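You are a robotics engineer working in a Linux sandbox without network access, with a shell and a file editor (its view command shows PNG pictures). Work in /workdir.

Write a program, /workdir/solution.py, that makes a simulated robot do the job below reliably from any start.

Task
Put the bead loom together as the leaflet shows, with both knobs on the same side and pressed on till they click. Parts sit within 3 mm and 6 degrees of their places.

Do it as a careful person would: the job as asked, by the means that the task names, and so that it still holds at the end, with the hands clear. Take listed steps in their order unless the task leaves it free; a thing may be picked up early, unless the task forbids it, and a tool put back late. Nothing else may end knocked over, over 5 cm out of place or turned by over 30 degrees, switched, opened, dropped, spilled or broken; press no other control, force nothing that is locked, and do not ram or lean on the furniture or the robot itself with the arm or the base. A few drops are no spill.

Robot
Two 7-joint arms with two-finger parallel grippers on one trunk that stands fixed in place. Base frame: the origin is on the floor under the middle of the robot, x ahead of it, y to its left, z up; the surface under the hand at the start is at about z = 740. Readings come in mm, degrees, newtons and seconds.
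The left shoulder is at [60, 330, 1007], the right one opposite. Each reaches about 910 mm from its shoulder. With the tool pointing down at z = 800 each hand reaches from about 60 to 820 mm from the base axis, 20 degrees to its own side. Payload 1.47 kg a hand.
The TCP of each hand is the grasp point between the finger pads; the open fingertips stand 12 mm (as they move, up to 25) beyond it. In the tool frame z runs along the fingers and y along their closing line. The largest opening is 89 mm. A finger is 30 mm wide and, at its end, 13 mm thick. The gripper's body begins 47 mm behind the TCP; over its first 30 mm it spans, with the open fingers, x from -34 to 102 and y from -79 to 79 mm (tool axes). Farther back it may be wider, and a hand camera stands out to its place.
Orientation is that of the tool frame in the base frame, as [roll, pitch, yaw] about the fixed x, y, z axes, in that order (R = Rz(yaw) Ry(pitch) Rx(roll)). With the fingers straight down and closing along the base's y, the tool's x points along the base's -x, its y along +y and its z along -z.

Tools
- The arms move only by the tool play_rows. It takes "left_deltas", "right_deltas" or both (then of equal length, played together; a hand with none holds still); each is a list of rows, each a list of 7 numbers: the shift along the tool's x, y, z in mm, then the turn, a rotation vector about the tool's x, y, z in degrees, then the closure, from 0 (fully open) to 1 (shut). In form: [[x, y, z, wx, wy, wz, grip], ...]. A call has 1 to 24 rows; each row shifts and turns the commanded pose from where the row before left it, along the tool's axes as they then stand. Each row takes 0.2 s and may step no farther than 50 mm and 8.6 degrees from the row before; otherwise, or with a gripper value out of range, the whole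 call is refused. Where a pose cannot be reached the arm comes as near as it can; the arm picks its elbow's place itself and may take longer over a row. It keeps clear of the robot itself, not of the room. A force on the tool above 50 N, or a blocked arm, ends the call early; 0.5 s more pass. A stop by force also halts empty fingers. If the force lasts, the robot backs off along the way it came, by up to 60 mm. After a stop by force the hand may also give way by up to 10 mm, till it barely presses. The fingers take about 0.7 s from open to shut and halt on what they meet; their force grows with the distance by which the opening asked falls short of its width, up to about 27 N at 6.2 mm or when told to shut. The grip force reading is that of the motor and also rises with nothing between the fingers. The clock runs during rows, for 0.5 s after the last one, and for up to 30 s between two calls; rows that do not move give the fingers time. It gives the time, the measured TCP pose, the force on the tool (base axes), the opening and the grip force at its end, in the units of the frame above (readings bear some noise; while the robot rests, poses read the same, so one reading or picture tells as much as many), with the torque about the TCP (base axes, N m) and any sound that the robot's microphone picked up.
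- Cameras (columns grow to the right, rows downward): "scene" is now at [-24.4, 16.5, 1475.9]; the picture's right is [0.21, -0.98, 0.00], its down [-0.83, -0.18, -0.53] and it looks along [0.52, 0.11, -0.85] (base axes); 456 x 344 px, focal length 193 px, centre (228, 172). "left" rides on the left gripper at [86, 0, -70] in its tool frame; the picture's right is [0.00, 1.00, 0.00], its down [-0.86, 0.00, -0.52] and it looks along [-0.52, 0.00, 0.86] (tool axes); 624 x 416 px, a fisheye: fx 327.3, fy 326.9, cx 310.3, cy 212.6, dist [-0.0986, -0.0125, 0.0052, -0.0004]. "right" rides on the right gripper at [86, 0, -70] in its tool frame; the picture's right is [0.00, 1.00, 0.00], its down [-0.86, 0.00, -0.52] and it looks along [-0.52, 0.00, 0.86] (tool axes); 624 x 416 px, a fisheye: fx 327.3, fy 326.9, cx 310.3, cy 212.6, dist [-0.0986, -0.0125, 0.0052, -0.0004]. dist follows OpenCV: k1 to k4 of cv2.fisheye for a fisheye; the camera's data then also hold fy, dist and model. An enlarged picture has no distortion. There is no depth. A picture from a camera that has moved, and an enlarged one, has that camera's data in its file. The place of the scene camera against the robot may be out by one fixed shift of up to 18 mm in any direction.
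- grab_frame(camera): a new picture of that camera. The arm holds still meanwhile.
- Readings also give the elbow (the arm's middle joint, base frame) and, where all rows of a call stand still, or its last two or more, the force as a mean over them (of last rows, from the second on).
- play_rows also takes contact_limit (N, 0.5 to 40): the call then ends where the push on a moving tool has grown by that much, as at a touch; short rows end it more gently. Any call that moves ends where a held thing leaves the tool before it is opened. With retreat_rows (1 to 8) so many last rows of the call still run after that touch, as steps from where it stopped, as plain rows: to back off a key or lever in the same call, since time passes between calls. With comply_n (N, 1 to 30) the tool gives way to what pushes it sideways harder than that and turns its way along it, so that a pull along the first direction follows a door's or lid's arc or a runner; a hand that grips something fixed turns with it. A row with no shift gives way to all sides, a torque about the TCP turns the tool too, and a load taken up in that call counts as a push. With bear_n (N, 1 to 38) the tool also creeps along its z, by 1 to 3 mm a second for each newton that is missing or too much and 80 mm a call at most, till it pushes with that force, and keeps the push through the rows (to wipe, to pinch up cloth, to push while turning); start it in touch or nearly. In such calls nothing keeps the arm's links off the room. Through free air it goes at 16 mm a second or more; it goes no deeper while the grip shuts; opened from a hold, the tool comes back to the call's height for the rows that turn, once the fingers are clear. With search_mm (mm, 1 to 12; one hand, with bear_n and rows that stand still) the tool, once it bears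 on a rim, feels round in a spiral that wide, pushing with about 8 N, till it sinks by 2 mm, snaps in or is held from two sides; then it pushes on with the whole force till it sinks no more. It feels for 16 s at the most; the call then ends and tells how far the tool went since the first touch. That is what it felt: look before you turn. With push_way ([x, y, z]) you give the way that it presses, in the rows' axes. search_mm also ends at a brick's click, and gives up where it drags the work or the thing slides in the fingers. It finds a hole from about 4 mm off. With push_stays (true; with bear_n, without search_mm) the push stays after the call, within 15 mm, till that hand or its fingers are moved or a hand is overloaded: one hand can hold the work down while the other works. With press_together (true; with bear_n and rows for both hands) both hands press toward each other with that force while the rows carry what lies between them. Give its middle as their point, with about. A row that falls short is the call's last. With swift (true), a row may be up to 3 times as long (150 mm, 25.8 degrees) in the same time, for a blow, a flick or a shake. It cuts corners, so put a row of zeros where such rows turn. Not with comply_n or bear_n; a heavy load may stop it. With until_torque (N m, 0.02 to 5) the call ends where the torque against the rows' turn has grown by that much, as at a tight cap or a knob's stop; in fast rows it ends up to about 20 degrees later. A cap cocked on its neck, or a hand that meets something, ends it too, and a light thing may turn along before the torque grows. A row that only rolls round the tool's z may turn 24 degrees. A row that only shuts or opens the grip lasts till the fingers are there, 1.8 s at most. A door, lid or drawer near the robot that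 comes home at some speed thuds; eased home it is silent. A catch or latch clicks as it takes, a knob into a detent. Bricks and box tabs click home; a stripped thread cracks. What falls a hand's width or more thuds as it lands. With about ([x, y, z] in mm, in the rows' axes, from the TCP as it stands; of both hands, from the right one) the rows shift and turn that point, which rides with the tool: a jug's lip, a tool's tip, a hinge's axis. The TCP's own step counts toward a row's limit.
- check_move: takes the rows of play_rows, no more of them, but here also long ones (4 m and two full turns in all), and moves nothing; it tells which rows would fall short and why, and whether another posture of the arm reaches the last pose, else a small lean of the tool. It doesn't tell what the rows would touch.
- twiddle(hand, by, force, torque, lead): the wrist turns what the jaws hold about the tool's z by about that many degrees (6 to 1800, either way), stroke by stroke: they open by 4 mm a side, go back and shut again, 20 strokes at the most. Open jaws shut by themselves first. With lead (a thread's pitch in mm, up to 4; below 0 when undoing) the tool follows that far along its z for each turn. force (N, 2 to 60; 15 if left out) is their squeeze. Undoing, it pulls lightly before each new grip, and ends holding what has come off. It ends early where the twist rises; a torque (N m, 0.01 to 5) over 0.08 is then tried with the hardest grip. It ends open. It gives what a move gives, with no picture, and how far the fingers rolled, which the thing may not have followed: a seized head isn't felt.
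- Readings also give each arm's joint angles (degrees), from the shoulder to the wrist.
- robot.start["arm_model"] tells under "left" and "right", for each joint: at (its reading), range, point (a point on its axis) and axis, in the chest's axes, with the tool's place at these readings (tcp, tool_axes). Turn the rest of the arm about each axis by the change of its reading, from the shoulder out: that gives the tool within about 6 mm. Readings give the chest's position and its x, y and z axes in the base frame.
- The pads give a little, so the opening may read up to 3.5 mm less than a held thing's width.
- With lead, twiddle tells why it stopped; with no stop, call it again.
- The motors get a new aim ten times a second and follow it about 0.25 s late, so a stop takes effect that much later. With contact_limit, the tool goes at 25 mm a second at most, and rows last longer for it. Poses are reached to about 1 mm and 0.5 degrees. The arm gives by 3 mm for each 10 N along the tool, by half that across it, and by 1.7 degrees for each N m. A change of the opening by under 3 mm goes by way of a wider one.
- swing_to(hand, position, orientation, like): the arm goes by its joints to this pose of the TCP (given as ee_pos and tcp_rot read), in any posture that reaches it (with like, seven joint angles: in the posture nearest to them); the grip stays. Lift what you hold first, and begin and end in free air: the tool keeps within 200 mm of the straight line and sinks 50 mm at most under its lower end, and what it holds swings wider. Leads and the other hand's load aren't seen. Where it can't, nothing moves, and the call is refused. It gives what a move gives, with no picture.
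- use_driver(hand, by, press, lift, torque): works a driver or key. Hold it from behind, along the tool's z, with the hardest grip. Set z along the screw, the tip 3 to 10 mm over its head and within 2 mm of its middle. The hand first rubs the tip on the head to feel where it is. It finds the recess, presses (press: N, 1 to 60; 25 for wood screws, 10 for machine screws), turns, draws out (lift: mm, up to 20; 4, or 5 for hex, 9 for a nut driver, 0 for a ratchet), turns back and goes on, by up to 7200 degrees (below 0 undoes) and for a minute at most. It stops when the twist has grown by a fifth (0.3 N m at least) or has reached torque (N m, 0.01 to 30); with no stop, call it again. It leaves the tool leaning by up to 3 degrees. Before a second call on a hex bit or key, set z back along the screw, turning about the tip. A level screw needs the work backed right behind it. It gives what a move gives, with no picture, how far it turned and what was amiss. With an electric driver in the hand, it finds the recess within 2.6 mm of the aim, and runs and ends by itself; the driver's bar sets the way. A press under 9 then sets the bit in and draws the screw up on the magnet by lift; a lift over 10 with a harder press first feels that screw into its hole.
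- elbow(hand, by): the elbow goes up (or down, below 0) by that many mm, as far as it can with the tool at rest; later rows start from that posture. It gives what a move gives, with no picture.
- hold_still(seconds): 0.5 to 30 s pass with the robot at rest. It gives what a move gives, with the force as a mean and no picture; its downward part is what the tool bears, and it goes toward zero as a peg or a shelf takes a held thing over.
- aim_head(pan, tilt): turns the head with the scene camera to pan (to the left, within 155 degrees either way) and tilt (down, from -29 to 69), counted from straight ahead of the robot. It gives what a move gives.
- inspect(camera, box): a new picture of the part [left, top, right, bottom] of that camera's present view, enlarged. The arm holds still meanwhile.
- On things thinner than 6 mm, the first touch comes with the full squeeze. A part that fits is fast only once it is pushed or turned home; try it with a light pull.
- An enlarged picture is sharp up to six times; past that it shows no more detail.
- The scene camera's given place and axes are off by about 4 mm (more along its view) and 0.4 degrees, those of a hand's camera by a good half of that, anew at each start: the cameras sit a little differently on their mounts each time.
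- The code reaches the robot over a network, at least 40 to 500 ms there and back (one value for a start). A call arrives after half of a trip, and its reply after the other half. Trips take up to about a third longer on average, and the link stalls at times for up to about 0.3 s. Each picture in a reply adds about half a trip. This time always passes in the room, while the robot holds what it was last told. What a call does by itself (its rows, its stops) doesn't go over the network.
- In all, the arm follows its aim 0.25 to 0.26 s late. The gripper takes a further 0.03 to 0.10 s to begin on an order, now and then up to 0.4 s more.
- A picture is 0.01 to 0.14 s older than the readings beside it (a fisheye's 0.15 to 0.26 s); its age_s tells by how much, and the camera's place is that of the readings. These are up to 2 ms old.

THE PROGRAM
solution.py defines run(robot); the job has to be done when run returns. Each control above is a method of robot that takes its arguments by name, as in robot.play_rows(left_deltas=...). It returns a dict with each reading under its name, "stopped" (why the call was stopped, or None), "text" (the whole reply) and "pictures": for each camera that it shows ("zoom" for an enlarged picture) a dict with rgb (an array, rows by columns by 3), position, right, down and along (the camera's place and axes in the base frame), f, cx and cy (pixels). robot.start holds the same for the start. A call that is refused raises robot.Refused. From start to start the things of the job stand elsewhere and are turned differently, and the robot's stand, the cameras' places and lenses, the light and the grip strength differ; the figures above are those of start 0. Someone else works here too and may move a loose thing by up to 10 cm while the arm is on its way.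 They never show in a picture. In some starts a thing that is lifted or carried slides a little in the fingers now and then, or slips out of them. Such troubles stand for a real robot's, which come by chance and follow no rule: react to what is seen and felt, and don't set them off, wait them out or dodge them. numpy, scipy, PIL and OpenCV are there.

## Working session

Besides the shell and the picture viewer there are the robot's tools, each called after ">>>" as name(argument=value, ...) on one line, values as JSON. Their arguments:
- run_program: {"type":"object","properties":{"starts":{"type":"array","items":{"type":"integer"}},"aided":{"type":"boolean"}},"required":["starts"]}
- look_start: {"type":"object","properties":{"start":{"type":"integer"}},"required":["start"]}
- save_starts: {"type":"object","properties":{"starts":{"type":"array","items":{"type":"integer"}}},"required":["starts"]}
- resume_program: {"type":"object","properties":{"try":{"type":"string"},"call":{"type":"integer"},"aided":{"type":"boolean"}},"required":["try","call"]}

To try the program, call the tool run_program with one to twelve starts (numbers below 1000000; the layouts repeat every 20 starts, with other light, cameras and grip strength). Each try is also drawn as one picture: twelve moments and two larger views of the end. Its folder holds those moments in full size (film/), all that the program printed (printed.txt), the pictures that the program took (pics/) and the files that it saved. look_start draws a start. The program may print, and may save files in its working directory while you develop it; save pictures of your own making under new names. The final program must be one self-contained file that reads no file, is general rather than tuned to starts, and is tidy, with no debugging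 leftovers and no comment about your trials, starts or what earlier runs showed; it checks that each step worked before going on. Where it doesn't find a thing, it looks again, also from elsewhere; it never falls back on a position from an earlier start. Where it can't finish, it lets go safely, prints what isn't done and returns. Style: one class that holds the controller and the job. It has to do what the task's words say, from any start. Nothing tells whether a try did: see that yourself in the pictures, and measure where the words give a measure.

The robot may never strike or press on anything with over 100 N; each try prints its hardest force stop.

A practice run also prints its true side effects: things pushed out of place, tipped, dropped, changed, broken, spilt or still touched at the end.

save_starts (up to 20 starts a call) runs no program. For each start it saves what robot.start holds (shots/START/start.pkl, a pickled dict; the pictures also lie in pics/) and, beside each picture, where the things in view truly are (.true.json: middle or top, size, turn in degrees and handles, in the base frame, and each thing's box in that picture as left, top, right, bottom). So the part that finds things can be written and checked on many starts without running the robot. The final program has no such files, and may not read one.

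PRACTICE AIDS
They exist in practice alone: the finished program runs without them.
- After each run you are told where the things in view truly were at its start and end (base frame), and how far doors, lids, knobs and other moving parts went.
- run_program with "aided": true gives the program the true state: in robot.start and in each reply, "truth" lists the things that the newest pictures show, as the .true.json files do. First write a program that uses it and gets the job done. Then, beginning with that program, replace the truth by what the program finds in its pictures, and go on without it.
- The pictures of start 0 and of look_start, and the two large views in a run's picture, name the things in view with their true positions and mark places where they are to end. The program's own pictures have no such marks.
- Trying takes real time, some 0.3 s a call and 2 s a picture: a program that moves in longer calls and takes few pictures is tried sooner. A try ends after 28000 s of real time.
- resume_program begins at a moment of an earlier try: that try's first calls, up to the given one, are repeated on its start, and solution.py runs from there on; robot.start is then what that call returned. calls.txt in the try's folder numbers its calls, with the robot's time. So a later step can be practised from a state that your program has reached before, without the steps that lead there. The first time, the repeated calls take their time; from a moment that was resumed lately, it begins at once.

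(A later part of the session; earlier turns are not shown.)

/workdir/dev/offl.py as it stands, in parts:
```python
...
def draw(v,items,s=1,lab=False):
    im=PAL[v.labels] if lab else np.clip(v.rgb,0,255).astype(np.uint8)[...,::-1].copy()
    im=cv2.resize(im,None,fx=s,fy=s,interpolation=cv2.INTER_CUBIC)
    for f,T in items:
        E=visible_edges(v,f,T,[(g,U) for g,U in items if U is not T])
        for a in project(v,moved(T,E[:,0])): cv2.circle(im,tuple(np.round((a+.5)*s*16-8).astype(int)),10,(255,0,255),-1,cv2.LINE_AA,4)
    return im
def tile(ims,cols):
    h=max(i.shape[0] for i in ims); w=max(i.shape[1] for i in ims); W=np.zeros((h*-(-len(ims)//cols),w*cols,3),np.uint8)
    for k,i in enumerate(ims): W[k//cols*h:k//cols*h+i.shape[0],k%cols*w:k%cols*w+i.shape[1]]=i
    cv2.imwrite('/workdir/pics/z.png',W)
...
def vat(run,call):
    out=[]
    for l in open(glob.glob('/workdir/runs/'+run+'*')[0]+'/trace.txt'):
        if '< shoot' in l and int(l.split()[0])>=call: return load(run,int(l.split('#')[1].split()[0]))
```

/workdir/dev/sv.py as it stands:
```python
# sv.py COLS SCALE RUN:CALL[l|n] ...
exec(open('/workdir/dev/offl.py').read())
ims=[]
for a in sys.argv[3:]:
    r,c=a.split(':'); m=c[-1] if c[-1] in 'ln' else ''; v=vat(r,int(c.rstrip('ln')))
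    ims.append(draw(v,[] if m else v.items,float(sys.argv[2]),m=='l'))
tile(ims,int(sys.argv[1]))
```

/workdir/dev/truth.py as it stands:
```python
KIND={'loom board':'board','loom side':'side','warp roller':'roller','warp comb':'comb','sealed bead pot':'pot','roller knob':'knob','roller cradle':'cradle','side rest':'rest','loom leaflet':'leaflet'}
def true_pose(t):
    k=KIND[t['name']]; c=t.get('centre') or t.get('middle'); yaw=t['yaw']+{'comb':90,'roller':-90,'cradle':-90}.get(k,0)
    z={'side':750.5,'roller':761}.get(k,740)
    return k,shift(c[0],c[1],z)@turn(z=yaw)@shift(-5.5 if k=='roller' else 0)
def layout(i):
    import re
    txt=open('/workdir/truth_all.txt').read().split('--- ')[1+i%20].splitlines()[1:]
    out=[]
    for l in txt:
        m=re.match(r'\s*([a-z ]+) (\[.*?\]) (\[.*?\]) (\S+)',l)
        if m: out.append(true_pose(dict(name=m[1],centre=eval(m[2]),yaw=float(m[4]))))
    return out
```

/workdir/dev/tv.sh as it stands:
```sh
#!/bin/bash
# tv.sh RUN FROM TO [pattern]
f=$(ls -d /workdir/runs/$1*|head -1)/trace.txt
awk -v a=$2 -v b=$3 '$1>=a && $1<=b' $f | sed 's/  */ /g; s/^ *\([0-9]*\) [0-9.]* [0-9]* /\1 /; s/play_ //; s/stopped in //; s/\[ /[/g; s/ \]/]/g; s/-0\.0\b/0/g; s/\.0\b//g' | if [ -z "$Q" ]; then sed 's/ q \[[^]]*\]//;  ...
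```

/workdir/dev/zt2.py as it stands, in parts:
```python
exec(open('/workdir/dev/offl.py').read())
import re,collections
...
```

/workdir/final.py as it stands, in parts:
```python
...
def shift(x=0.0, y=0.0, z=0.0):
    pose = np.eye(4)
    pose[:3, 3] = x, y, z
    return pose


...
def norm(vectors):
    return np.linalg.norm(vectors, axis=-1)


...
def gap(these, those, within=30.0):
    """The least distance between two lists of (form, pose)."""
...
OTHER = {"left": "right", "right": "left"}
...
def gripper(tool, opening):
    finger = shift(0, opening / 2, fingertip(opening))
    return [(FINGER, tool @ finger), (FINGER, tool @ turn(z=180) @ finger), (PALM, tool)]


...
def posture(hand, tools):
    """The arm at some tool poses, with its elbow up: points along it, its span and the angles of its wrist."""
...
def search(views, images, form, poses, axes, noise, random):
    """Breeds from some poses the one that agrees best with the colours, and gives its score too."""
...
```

```bash
cd /workdir; W=165 dev/tv.sh 024_start38 75 420 '! adv\|> seek\|> examine\|< find\|> lay_d\|> hand_o\|insert [FT]\|> put_aw\|> check_loom\|REFUSED\|> forget\|> grasp\|< table_plan\|< check_hold' 
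```

```text
102 > grasp left pot<481.8 249.6 741|0 0 -34.5> <483.5 254.6 777.5|-180 15 70.5> 48
113 < check_hold None <5 -0.3 36.4|-165.2 -3.9 104.5>err[-0.2 0.2 1.2] yaw -89/-35.6 tilt 0
116 ! advance the left hand was stopped on its way: row 9 (left hand): the held thing left the tool; the commanded pose is now the measured one
116 > forget pot<334.9 -11.2 771.6|0 -0.1 144.3>
118 > check_loom
133 > seek
146 < find fit(0.78,248)<351.4 43.9 741|0 0 -149.6> poterr[0.4 2.9 -13.] yaw 65/-149.6 tilt 0
146 > examine pot <351.4 43.9 741|0 0 -149.6>
160 < find fit(0.53,273)<352.6 41.8 741|0 0 -14.7> poterr[1.6 0.8 -13.] yaw 65/-14.7 tilt 0
160 > forget pot<352.6 41.8 741|0 0 -14.7>
160 ! advance there is no way to bring the pot to its place
160 > seek
172 < find fit(0.93,314)<350.5 41.2 755|0.9 0 -177.7> poterr[-0.6 0.4 1.] yaw 65/-177.7 tilt 0
172 > examine pot <350.5 41.2 755|0.9 0 -177.7>
184 < find fit(0.55,274)<352.9 41.4 741|0 0 -21.1> poterr[1.9 0.4 -13.] yaw 65/-21.1 tilt 0
184 > forget pot<352.9 41.4 741|0 0 -21.1>
184 ! advance there is no way to bring the pot to its place
184 > seek
196 < find fit(0.87,318)<351.1 39.3 756.3|4.2 0 -159.7> poterr[-0.3 -0.5 2.3] yaw 65/-159.7 tilt 0
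196 > examine pot <351.1 39.3 756.3|4.2 0 -159.7>
208 < find fit(0.58,274)<353 41.4 741|0 0 -21.4> poterr[2. 0.4 -13.] yaw 65/-21.4 tilt 0
208 > forget pot<353 41.4 741|0 0 -21.4>
208 ! advance there is no way to bring the pot to its place
208 > seek
220 < find fit(0.78,313)<349.5 37.5 758.9|14.5 -2.9 178.9> poterr[-0.6 0.8 4.4] yaw 65/178.9 tilt 0
220 > examine pot <349.5 37.5 758.9|14.5 -2.9 178.9>
234 < find fit(0.82,176)<350.2 41.1 789.8|-179.2 -1 -1.8> poterr[-0.5 0.4 1.7] yaw 65/-1.8 tilt 0
234 < table_plan plan(left,4.1,w48,grip<-5.8 0 4.1|0 45 0>,<353.3 46.1 785.8|-179.3 -43.8 -122.3> <491.9 216.1 770.8|180 45 -88.9>) 
239 > grasp left pot<350.2 41.1 789.8|-179.2 -1 -1.8> <353.3 46.1 785.8|-179.3 -43.8 -122.3> 48
244 > forget pot<350.2 41.1 789.8|-179.2 -1 -1.8>
244 ! advance the pot is not where it was
244 > seek
255 < find fit(0.77,314)<349.8 40.3 757.7|-1 -0.2 -157.3> poterr[-1.1 -1. 3.7] yaw 65/-157.3 tilt 0
255 > examine pot <349.8 40.3 757.7|-1 -0.2 -157.3>
267 < find fit(0.54,273)<352.8 42.2 741|0 0 -1.6> poterr[1.8 1.2 -13.] yaw 65/-1.6 tilt 0
267 > forget pot<352.8 42.2 741|0 0 -1.6>
267 ! advance there is no way to bring the pot to its place
267 > seek
279 < find fit(0.79,269)<349.9 39.4 741|0 0 -166.5> poterr[-1.1 -1.6 -13.] yaw 65/-166.5 tilt 0
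279 > examine pot <349.9 39.4 741|0 0 -166.5>
291 < find fit(0.83,176)<350.7 41.5 789.8|179.6 -0.4 5.3> poterr[-0.2 0.4 1.7] yaw 65/5.3 tilt 0
291 < table_plan plan(left,4.1,w48,grip<5.8 0 4.1|0 -45 0>,<351.2 35.7 785.7|-179.4 44.6 -84.3> <485 192 770.8|180 -45 75.9>) 
294 > grasp left pot<350.7 41.5 789.8|179.6 -0.4 5.3> <351.2 35.7 785.7|-179.4 44.6 -84.3> 48
309 < check_hold None <-7.7 -0.1 0.7|-45 0 -90>err[0. 0.6 1.1] yaw 65/0.5 tilt 0
309 < table_plan plan(left,3.7,w48,grip<-0.1 5.9 5|0 -45 90>,<467 272.9 770.9|-180 -45 103.1>) 
309 > lay_down left plan(left,3.7,w48,grip<-0.1 5.9 5|0 -45 90>,<467 272.9 770.9|-180 -45 103.1>)
314 < check_hold None <-5.2 -0.2 0.3|-43.5 -0.2 -89.8>err[0. -0.6 1.] yaw -166/-167 tilt 89
317 > grasp left pot<468 268 765|90 0 -166.9> <459.3 305.4 772.2|180 45 103.1> 48
327 > forget pot<466.1 268.1 765.3|90 0 -169.1>
327 ! advance the pot is not where it was
328 > seek
340 < find fit(0.93,256)<466.6 269.2 765|90 0 -167.5> poterr[-0.1 0.8 1.] yaw -167/-167.5 tilt 90
340 > examine pot <466.6 269.2 765|90 0 -167.5>
352 < find fit(0.91,255)<459.5 301.9 765|90 0 12.6> poterr[0.3 0.3 1.] yaw -167/12.6 tilt 90
354 > grasp left pot<459.5 301.9 765|90 0 12.6> <467.9 264.5 772.2|-180 45 -77.4> 48
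368 < check_hold None <-23.1 0.2 32.9|-135 0 -90>err[-0.2 0.7 1.4] yaw -167/16 tilt 90
370 ! advance the left hand was stopped on its way: row 12 (left hand): the held thing left the tool; the commanded pose is now the measured one
370 > forget pot<412.9 175 772.8|54.5 -0.2 -5.6>
372 > seek
383 < find fit(0.94,309)<432.6 219.2 741|0 0 -173.7> poterr[-0.4 0.2 1.] yaw -119/-173.7 tilt 0
383 > examine pot <432.6 219.2 741|0 0 -173.7>
395 < find fit(0.83,312)<432.8 219.5 741|0 0 -153.3> poterr[-0.2 0.5 1.] yaw -119/-153.3 tilt 0
397 > grasp left pot<432.8 219.5 741|0 0 -153.3> <432.5 214.2 777.5|180 15 -93.3> 48
408 < check_hold None <4.8 0.1 36.5|-167 7.4 60.8>err[-0.5 0.3 1.4] yaw -119/-155.4 tilt 0
411 < check_hold None <4.9 0 36.5|-167 7.4 60.8>err[-0.4 0.4 1.1] yaw -152/172 tilt 0
417 < insert True 
```

View /workdir/runs/024_start38/film.png

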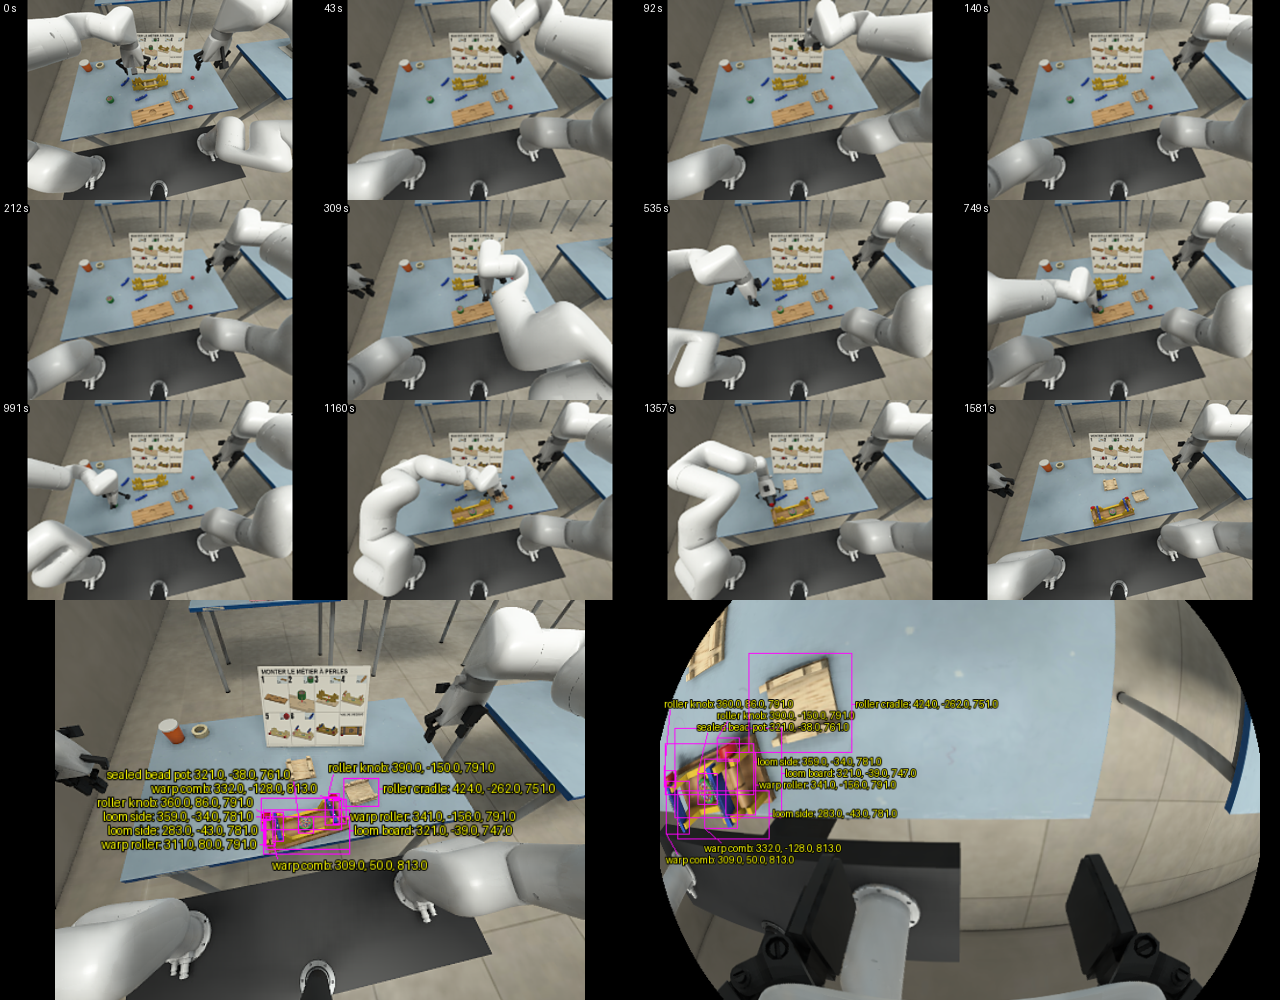

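```bash
cd /workdir; W=100 dev/tv.sh 024_start38 220 234 'fit fit\|shoot\|find' | cut -c1-90; python dev/sv.py 4 0.68 024_start38:224n 024_start38:229n 024_start38:234n 024_start38:244 024_start38:327 024_start38:343n 024_start38:348n 024_start38:352n
```

```text
220 < shoot view#46 
220 > find pot [view#44,view#45,view#46] arr(13712, 2) True
220 fit fit(0.75,270)<349.9 39.4 741|0 0 -160.5>
220 fit fit(0.81,133)<349.2 39.4 775|-180 0 18.1>
220 fit fit(0.68,218)<341.8 23.8 765|90 0 157.2>
220 fit fit(0.64,211)<353.9 55.7 765|90 0 -18.6>
220 fit fit(0.58,299)<348.4 51.4 767.5|40.8 -15.2 29>
220 fit fit(0.58,209)<353.1 24.1 793.3|134.5 17.8 -154.9>
220 fit fit(0.61,290)<350.4 49.7 770.6|43.7 -24 21>
220 fit fit(0.68,208)<349.1 23.8 793.6|137.4 25 -159.7>
220 fit fit(0.57,296)<348.8 52.2 767|43.6 -18.7 24.9>
220 fit fit(0.64,211)<350.3 23.7 791.4|132.7 22.6 -160>
220 fit fit(0.78,313)<349.5 37.5 758.9|14.5 -2.9 178.9>
220 fit fit(0.92,190)<351 42.4 789.4|175.5 3 -2.3>
220 fit fit(0.57,295)<351.4 33.6 769|40.7 -13.1 -158>
220 fit fit(0.63,208)<348.4 58.4 796.1|137.7 14.4 22.4>
220 fit fit(0.59,291)<349.7 51.4 768|43.7 -20 22>
220 fit fit(0.65,207)<349.1 23.7 793.4|136 23 -162>
220 fit fit(0.59,275)<348 53.3 771.4|67.8 -37.7 21.3>
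220 fit fit(0.57,235)<351.8 18.9 786.8|119.8 38.7 -156.3>
220 fit fit(0.72,285)<365.7 40.7 770.3|76.6 -33.6 -87.6>
220 fit fit(0.75,195)<332.8 42.5 776.3|103.8 33.5 94>
220 < find fit(0.78,313)<349.5 37.5 758.9|14.5 -2.9 178.9> poterr[-0.6 0.8 4.4] yaw 65/178
225 < shoot view#47 
229 < shoot view#48 
234 < shoot view#49 
234 > find pot [view#47,view#48,view#49] arr(227, 2) True
234 fit fit(0.53,273)<352.1 42 741|0 0 5.4>
234 fit fit(0.51,137)<351.7 43.2 775|-180 0 -175.8>
234 fit fit(0.59,272)<352 42.1 741|0 0 0.8>
234 fit fit(0.53,136)<351.7 43.2 775|180 0 -170.9>
234 fit fit(0.55,272)<352.1 42 741|0 0 3.4>
234 fit fit(0.55,136)<351.8 43.2 775|-180 0 -172.6>
234 fit fit(0.43,211)<338.9 23.3 765|90 0 150.7>
234 fit fit(0.37,207)<355.3 54.2 765|90 0 -27.8>
234 fit fit(0.38,212)<338.8 24 765|90 0 150.3>
234 fit fit(0.33,211)<356.4 54.4 765|90 0 -26.8>
234 fit fit(0.40,210)<340.1 22.4 765|90 0 153.6>
234 fit fit(0.36,208)<354.6 55 765|90 0 -21.3>
234 fit fit(0.27,296)<352.5 50.6 767.9|36.8 -25.2 18.4>
234 fit fit(0.33,176)<347.8 26.2 793.4|144.1 20.5 -162.8>
234 fit fit(0.27,300)<351.8 29.5 770.5|40.1 -12.4 -158>
234 fit fit(0.36,176)<350.8 56.2 795.2|143.2 13.4 16.3>
234 fit fit(0.28,300)<350.3 51.4 769|42.1 -21.5 18.7>
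234 fit fit(0.33,200)<348.2 24 794.6|137.8 23.7 -161.9>
234 fit fit(0.36,310)<350.6 36.3 762|4.9 3.8 178.7>
234 fit fit(0.82,176)<350.2 41.1 789.8|-179.2 -1 -1.8>
234 fit fit(0.30,298)<348.1 34.2 770.4|42.2 -4.9 173.8>
234 fit fit(0.33,202)<353.3 58.4 796.1|134.4 1 -10.5>
234 fit fit(0.33,284)<351.1 56.1 770.1|53.7 -29.6 16.9>
234 fit fit(0.32,209)<349.4 23.1 789.4|129.5 26.3 -161.6>
234 fit fit(0.26,297)<351 54.9 772.7|42.6 -24.6 22.7>
234 fit fit(0.34,176)<349.8 25.7 792.8|143.4 20.7 -155.6>
234 fit fit(0.31,290)<349.9 49.4 771.4|42.2 -26.9 26.2>
234 fit fit(0.32,198)<350.7 23.7 793.8|137.4 26.9 -152.5>
234 < find fit(0.82,176)<350.2 41.1 789.8|-179.2 -1 -1.8> poterr[-0.5 0.4 1.7] yaw 65/-1.8
```

View /workdir/pics/z.png

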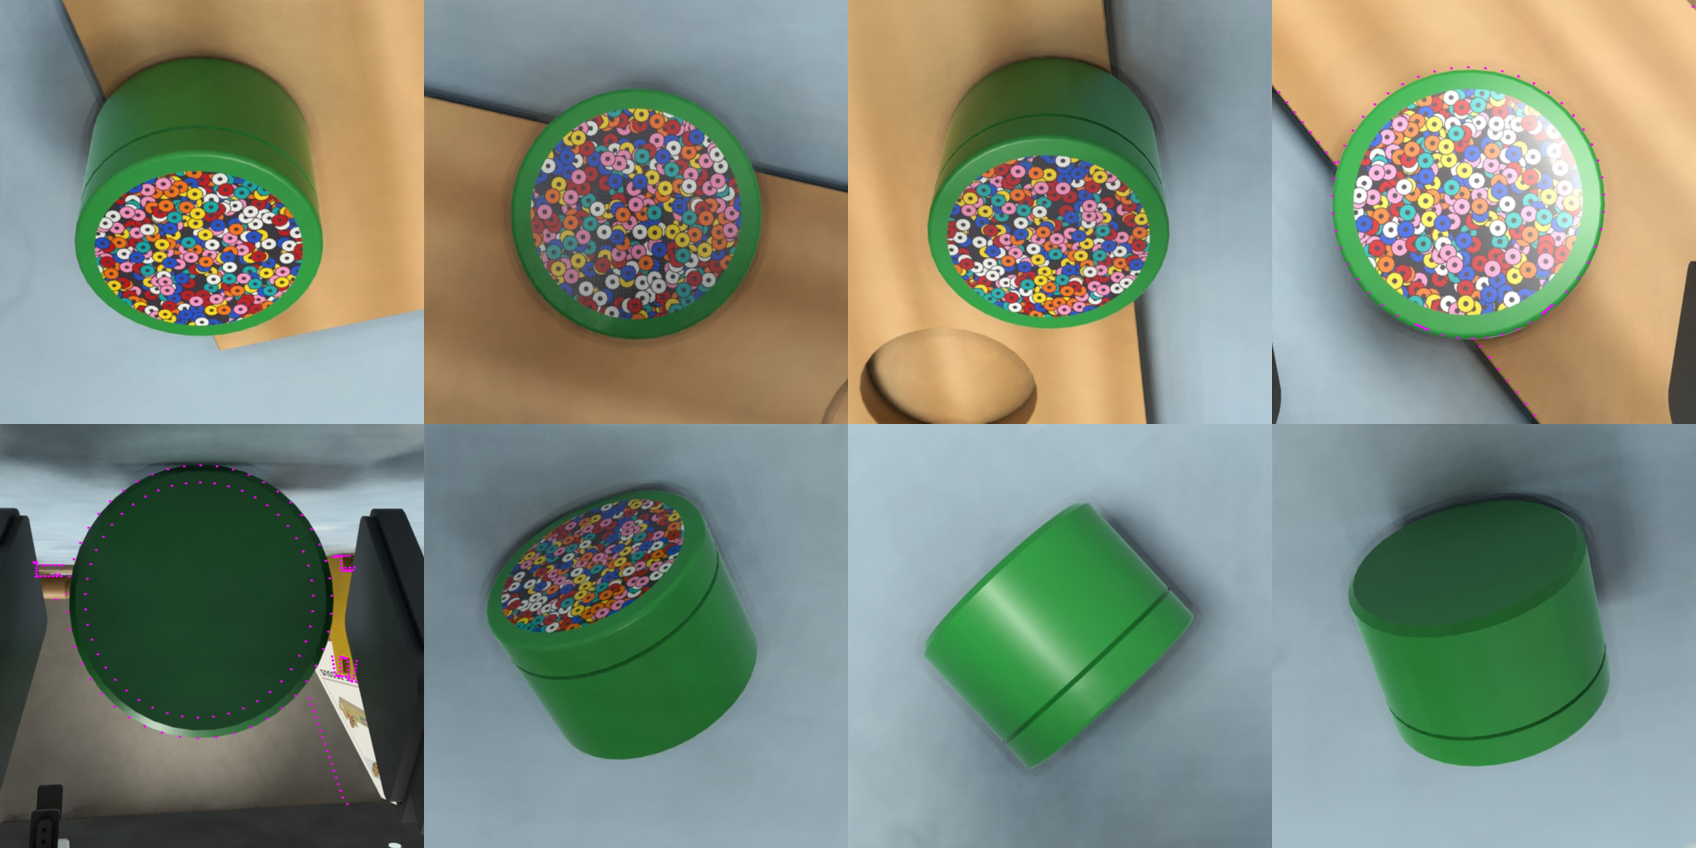

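```bash
cd /workdir; for r in 39 34 24 27; do echo == $r; grep -n '! advance' runs/024_start$r/trace.txt | cut -c1-100; done; n=$(grep -m1 '! advance' runs/024_start39/trace.txt | awk '{print $1}'); Q=1 W=250 dev/tv.sh 024_start39 $((n-14)) $((n+1)) | grep -v 'fit fit\|shoot\|> meas\|> check_h' | tail -32
```

```text
== 39
762:277  509.6    88 ! advance there is no way to the side
857:315  579.4   101 ! advance there is no way to the side
949:350  648.8   111 ! advance there is no way to the side
== 34
677:244  531.3    82 ! advance there is no way to the side
== 24
825:305  723.2    95 ! advance there is no way to the side
== 27
285: 96  221.7    40 ! advance the side lies otherwise than it seemed
753:259  525.3    90 ! advance the fingers met something at the knob
263 . left 24 [438. 55.2 814.5] [156.1 14.1 -51.7] F [0.1 -0.4 0.2] w 31.6 q [56, 32, -32, 105, 32, 76, -40] T [-6, 0, 4] 
264 . left 15 [428.8 140.8 795.4] [140.5 37.7 -31.5] F [-0.9 -0.7 0.] w 31.6 q [38, 44, -33, 98, 42, 99, -29] T [-2, 3, 1] 
264 < travel True 
265 > side_view right knob<399.5 140 790.4|-90 29.8 -94.7>
266 . right 1 [399.7 -461. 1018.5] [-179.9 -0.1 -0.2] F [-0.2 0.7 0.6] w 88.8 q [-30, -22, 7, 130, 3, 72, -24] T [2, -3, 0] kr50.2 [318, 26]
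266 > look_at right [408.5 139.3 790.5] 290 85.25 -58
266 > travel right <397.1 2.2 920.5|-180 26.8 -94.7>
268 . right 24 [396. -16.9 925.6] [179.8 25.9 -90.8] F [0. 0.9 0.5] w 88.8 q [-20, -13, 54, 137, 47, 45, 93] T [4, -3, 1] 
269 . right 4 [395.1 2.7 922.4] [-179.8 26.8 -94.6] F [-0.1 -0.4 -0.7] w 88.8 q [-19, -11, 57, 137, 48, 40, 98] T [2, 1, -1] 
269 < travel True 
269 < look_at True 
270 > park right
272 . right 24 [399.2 -441.9 1015.3] [-180. 1.2 -3.9] F [-0.3 0.6 0.6] w 88.8 q [-28, -23, 9, 131, 3, 73, -17] T [0, -1, 2] 
273 . right 4 [401.2 -461.1 1019.7] [180. 0.4 0.2] F [-0.9 0.6 0.2] w 88.8 q [-28, -22, 6, 130, 2, 72, -23] T [1, -1, -3] 
273 < side_view [view#63] 
273 < check_hold None <-17.4 0.3 25.4|152.9 -37.5 39>err[-0.7 -0.4 0.7] yaw -95/-94.4 tilt 90
273 > steady right slot:knob<46 0 0|0 90 0> [[ns,<410.4 119.7 789|140.7 37.8 -31.6>],[ns,<412.8 147 773.2|-140.7 -37.8 148.4>],[ns,<429.9 140.6 796.3|140.7 37.8 -31.6>],[ns,<399.5 140.1 791.6|-90.5 30 -94.7>]..]
273 > grasp right side<280.9 29.8 754.5|0 0 -94.5> <286.9 105.6 787.8|-180 0 85.5> 12
274 . right 1 [401.3 -461.2 1019.8] [-180. -0.1 0.2] F [0.1 0.1 0.4] w 24.9 q [-28, -22, 6, 130, 2, 72, -24] T [1, 1, 3] kr50.2 [318, 26]
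274 > travel right <286.9 105.6 832.8|-180 0 85.5> [<286.9 105.6 787.8|-180 0 85.5>]
275 check: right hand would fall short: row 16 (row 16: the arm would meet the other arm; short by 6 mm and 1 degrees; another posture of the arm reaches the last pose)
276 check: right hand would fall short: row 19 (row 19: the arm would meet the other arm; short by 8 mm and 1 degrees; another posture of the arm reaches the last pose)
277 check: right hand would fall short: row 19 (row 19: the arm would meet the other arm; short by 10 mm and 1 degrees; another posture of the arm reaches the last pose)
277 < travel False 
277 ! grasp there is no way to the side
277 ! steady there is no way to the side
277 ! place there is no way to the side
277 ! advance there is no way to the side
277 > recover
277 > check_loom
277 > park left
```

```bash
cd /workdir; cat > /tmp/j.py <<'E'
exec(open('/workdir/dev/offl.py').read())
import re
def P(v):
    T=shift(*v[:3]); T[:3,:3]=Rotation.from_euler('xyz',v[3:6],degrees=True).as_matrix(); return T
out=[]
for run in sorted(glob.glob('/workdir/runs/02[1-4]*')):
    L=open(run+'/trace.txt').read().splitlines(); last={}
    for i,l in enumerate(L):
        m=re.search(r'\. (?:play_|swing) (left|right) \d+ [^\[]*\[([^\]]*)\] \[([^\]]*)\].* q \[([^\]]*)\]',l)
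        if m: last[m[1]]=(P([float(x) for x in (m[2]+' '+m[3]).split()]),m[4])
        if '> steady' in l and '> grasp' in L[i+1]:
            h=L[i+1].split('grasp ')[1].split()[0]; v=[float(x) for x in re.findall(r'<([^<>]*)>',L[i+1])[-1].replace('|',' ').split()]
            T=P(v); O=last[OTHER[h]][0]
            radii = np.array([65, 60, 55, 55, 55, 50, 35])
            ap = norm(posture(h, T).points[..., None, :] - posture(OTHER[h], O).points[..., None, :, :])- radii[:, None] - radii
            nxt=' '.join(L[i+1:i+14]); bad='! grasp' in nxt
            out.append((round(ap.min()),np.unravel_index(ap.argmin(),ap.shape),run[-11:],h,'FAIL' if bad else '', 'meet' if 'meet the other' in nxt else '',last[OTHER[h]][1]))
for o in sorted(out)[:32]: print(o[0],[int(x) for x in o[1]],*o[2:])
print(len(out))
E
python /tmp/j.py; n=259;  W=150 dev/tv.sh 024_start27 246 262 | grep -v 'fit fit\|shoot\|> meas\|> check_h\|travel\|park' | tail -20;  W=150 dev/tv.sh 024_start27 90 96 'meas\|grasp'
```

```text
79 [4, 1] 023_start22 left   26, 58, 6, 67, 42, 84, 11
83 [4, 1] 022_start11 left   -12, 59, 40, 80, 8, 82, 14
86 [4, 1] 024_start24 left FAIL meet 24, 69, -4, 62, -147, -95, 167
92 [4, 1] 021_start13 left   13, 34, 3, 106, 0, 92, -139
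94 [4, 1] 024_start38 right FAIL meet 48, 40, -31, 99, 35, 92, 9
95 [4, 1] 021_start11 left   -47, 56, 56, 97, -32, 106, -117
97 [2, 3] 023_start25 left   37, 29, 33, 122, -80, 63, 119
98 [4, 1] 024_start39 left   16, 42, 12, 92, 6, 92, -142
99 [1, 2] 021_start12 left   92, 12, -28, 153, -56, 63, 106
101 [4, 1] 024_start36 left   17, 46, 15, 91, 38, 74, 7
102 [3, 5] 024_start29 left   120, 68, -75, 130, -155, -29, 9
102 [4, 0] 024_start24 left   -28, 40, 28, 102, -2, 92, 161
103 [4, 0] 024_start27 right   -24, 81, 72, 89, -30, 109, -106
105 [2, 3] 021_start12 left   69, 18, -6, 132, -71, 44, 137
107 [4, 1] 024_start34 right   47, 41, -19, 94, 38, 89, 22
108 [2, 3] 023_start26 left   59, 24, 9, 123, -78, 47, 111
109 [2, 3] 023_start26 right   -77, -43, 136, 111, -31, 32, -72
109 [2, 3] 023_start28 left   50, 12, 15, 143, -67, 62, 113
109 [3, 3] 024_start35 right   125, 58, -61, 118, -27, 0, -44
110 [2, 3] 024_start37 left   65, 34, -1, 108, -66, 51, 108
110 [4, 1] 024_start20 left   16, 52, 14, 79, 42, 72, 14
111 [4, 1] 023_start22 left   14, 39, 3, 94, 17, 88, -160
111 [4, 1] 024_start38 left   11, 40, 1, 96, 24, 92, -18
112 [2, 3] 024_start35 left   66, 12, 5, 142, -74, 50, 124
113 [4, 1] 021_start10 left   1, 38, 26, 101, 5, 84, 28
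114 [3, 3] 023_start23 left   130, 59, -64, 131, -17, -20, -60
115 [4, 1] 021_start10 right   38, 38, -26, 101, 32, 92, -11
115 [4, 1] 024_start20 left   11, 32, 4, 108, 23, 80, 24
118 [2, 3] 023_start21 right   23, 26, 46, 134, -77, 74, 114
118 [2, 3] 023_start28 left   80, 30, -13, 114, -62, 42, 126
118 [4, 1] 024_start38 right   4, 36, 22, 102, 9, 81, 29
119 [4, 1] 024_start39 right FAIL meet 38, 44, -33, 98, 42, 99, -29
48
250 > advance slot:knob<46 0 0|0 90 0>
250 > pairing [slot:knob<46 0 0|0 90 0>]
250 < direct_plan plan(left,2.6,w32,grip<-5.9 0 29.5|180 -45 0>,<382 -148.1 769.7|180 -45 -133.1> <338.3 101.4 796.8|-180 45 2.7>) 
250 < pairing [[knob<377.9 -152.4 740.1|0 0 -163.1>],3.13] 
250 < direct_plan plan(left,2.6,w32,grip<-5.9 0 29.5|180 -45 0>,<382 -148.1 769.7|180 -45 -133.1> <338.3 101.4 796.8|-180 45 2.7>) 
252 . right 23 [399.3 -460.4 1020.2] [179.9 0.2 -0.1] F [-0.2 0. -0.6] w 45.1 
252 > grasp left knob<377.9 -152.4 740.1|0 0 -163.1> <382 -148.1 769.7|180 -45 -133.1> 32
253 . left 1 [400.1 458. 1022.6] [180. 0.1 -0.1] F [1.4 1.3 -0.2] w 44.3 kr49 [269, -22]
255 . left 24 [403.8 38.5 862.2] [-180. -32. -95.7] F [0.5 0.4 0.7] w 44.3 
256 . left 12 [405.3 -122.7 798.6] [179.8 -44.9 -132.9] F [0. 0.6 0.4] w 44.3 
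257 < measure True knob<378.1 -152.2 740.1|0 0 -162.8>err[-0.9 -0.2 0.1] yaw 75/-162.8 tilt 0
258 . left 1 [401.3 -126. 794.7] [179.8 -44.9 -132.8] F [0.5 0.5 0.5] w 44.3 kr49 [269, -22]
259 . left 13 cont5 [398.8 -131.2 791.2] [179.9 -44.9 -133.] F [0. 0.2 1.1] w 44.3 STOP row 5 (left hand): the force on the tool changed by as much as
259 ! grasp the fingers met something at the knob
259 ! advance the fingers met something at the knob
259 > recover
259 > withdraw left
260 . left 5 [420.2 -106.2 821.] [179.8 -44.9 -132.8] F [0. 0.7 0.6] w 44.3 
260 > check_loom
262 . left 24 [401.9 312.4 970.2] [180. -11.5 -33.9] F [1. -0.2 -0.3] w 44.3 
93 > measure side<435.3 -110.8 750.6|0 0 87.9> [view#19] [8,8,0.02,0.02..]
93 < measure True side<435.7 -108.5 750.6|0 0 88.1>err[-0.3 -6.5 -0.1] yaw -92/88.1 tilt 0
96 > measure side<435.7 -108.5 750.6|0 0 88.1> [view#20] [8,8,0.02,0.02..]
96 < measure True side<436.3 -102.2 750.6|0 0 88.1>err[0.3 -0.2 -0.1] yaw -92/88.1 tilt 0
96 ! grasp the side lies otherwise than it seemed
```

```bash
cd /workdir; Q=1 W=250 dev/tv.sh 024_start27 258 260 | grep ' \. '; cat > /tmp/t.py <<'E'
exec(open('/workdir/dev/offl.py').read())
np.set_printoptions(precision=1,suppress=True,linewidth=200)
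v=vat('024_start27',257); T=shift(398.8,-131.2,791.2); T[:3,:3]=Rotation.from_euler('xyz',[179.9,-44.9,-133],degrees=True).as_matrix()
for (k,p,s),it in zip(v.things,v.items): print(k,p[:3,3],round(gap(gripper(T,44.3),[it]),1))
print(posture('left',T).points)
w=vat('024_start27',263)
tile([draw(x,x.items,1.2) for x in (v,w,vat('024_start27',270))],3)
E
python /tmp/t.py; ls runs/024_start27/film runs/024_start27/pics | head -30
```

```text
258 . left 1 [401.3 -126. 794.7] [179.8 -44.9 -132.8] F [0.5 0.5 0.5] w 44.3 q [37, 37, 2, 101, 53, 60, -130] T [2, 1, 2] kr49 [269, -22]
259 . left 13 cont5 [398.8 -131.2 791.2] [179.9 -44.9 -133.] F [0. 0.2 1.1] w 44.3 q [37, 38, 2, 101, 53, 59, -130] STOP row 5 (left hand): the force on the tool changed by as much as w T [-7, -2, -4] 
260 . left 5 [420.2 -106.2 821.] [179.8 -44.9 -132.8] F [0. 0.7 0.6] w 44.3 q [35, 35, 1, 100, 50, 64, -129] T [4, 2, 0] 
leaflet [714.7  24.8 740.1] 30.0
board [268.3 -21.5 740.1] 30.0
pot [268.3 -21.5 744.1] 30.0
side [229.3 -22.6 754.2] 30.0
side [306.3 -19.7 754.1] 30.0
knob [ 377.9 -152.4  740.1] 17.6
knob [ 319.9 -138.8  790.9] 17.6
comb [345.9 226.6 740.1] 30.0
comb [337.2 360.7 740.1] 30.0
roller [ 273.9 -140.9  790.9] 24.3
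roller [262.8  97.8 791. ] 30.0
stand [ 466.3 -107.2  740.1] 1.1
stand [ 394.7 -351.8  740.1] 30.0
[[ 231.5  190.  1206.5]
 [ 349.2   93.9 1150.7]
 [ 400.6   51.9 1075.8]
 [ 452.    10.  1001. ]
 [ 518.    -4.   966.2]
 [ 479.4  -45.2  909.5]
 [ 440.8  -86.4  852.8]]
runs/024_start27/film:
00_0s.png
01_32s.png
02_81s.png
03_106s.png
04_144s.png
05_184s.png
06_257s.png
07_331s.png
08_418s.png
09_519s.png
10_726s.png
11_818s.png

runs/024_start27/pics:
000_left.json
000_left.png
000_right.json
000_right.png
000_scene.json
000_scene.png
010_left.json
010_left.png
015_left.json
015_left.png
027_right.json
027_right.png
032_right.json
032_right.png
042_zoom.json
```

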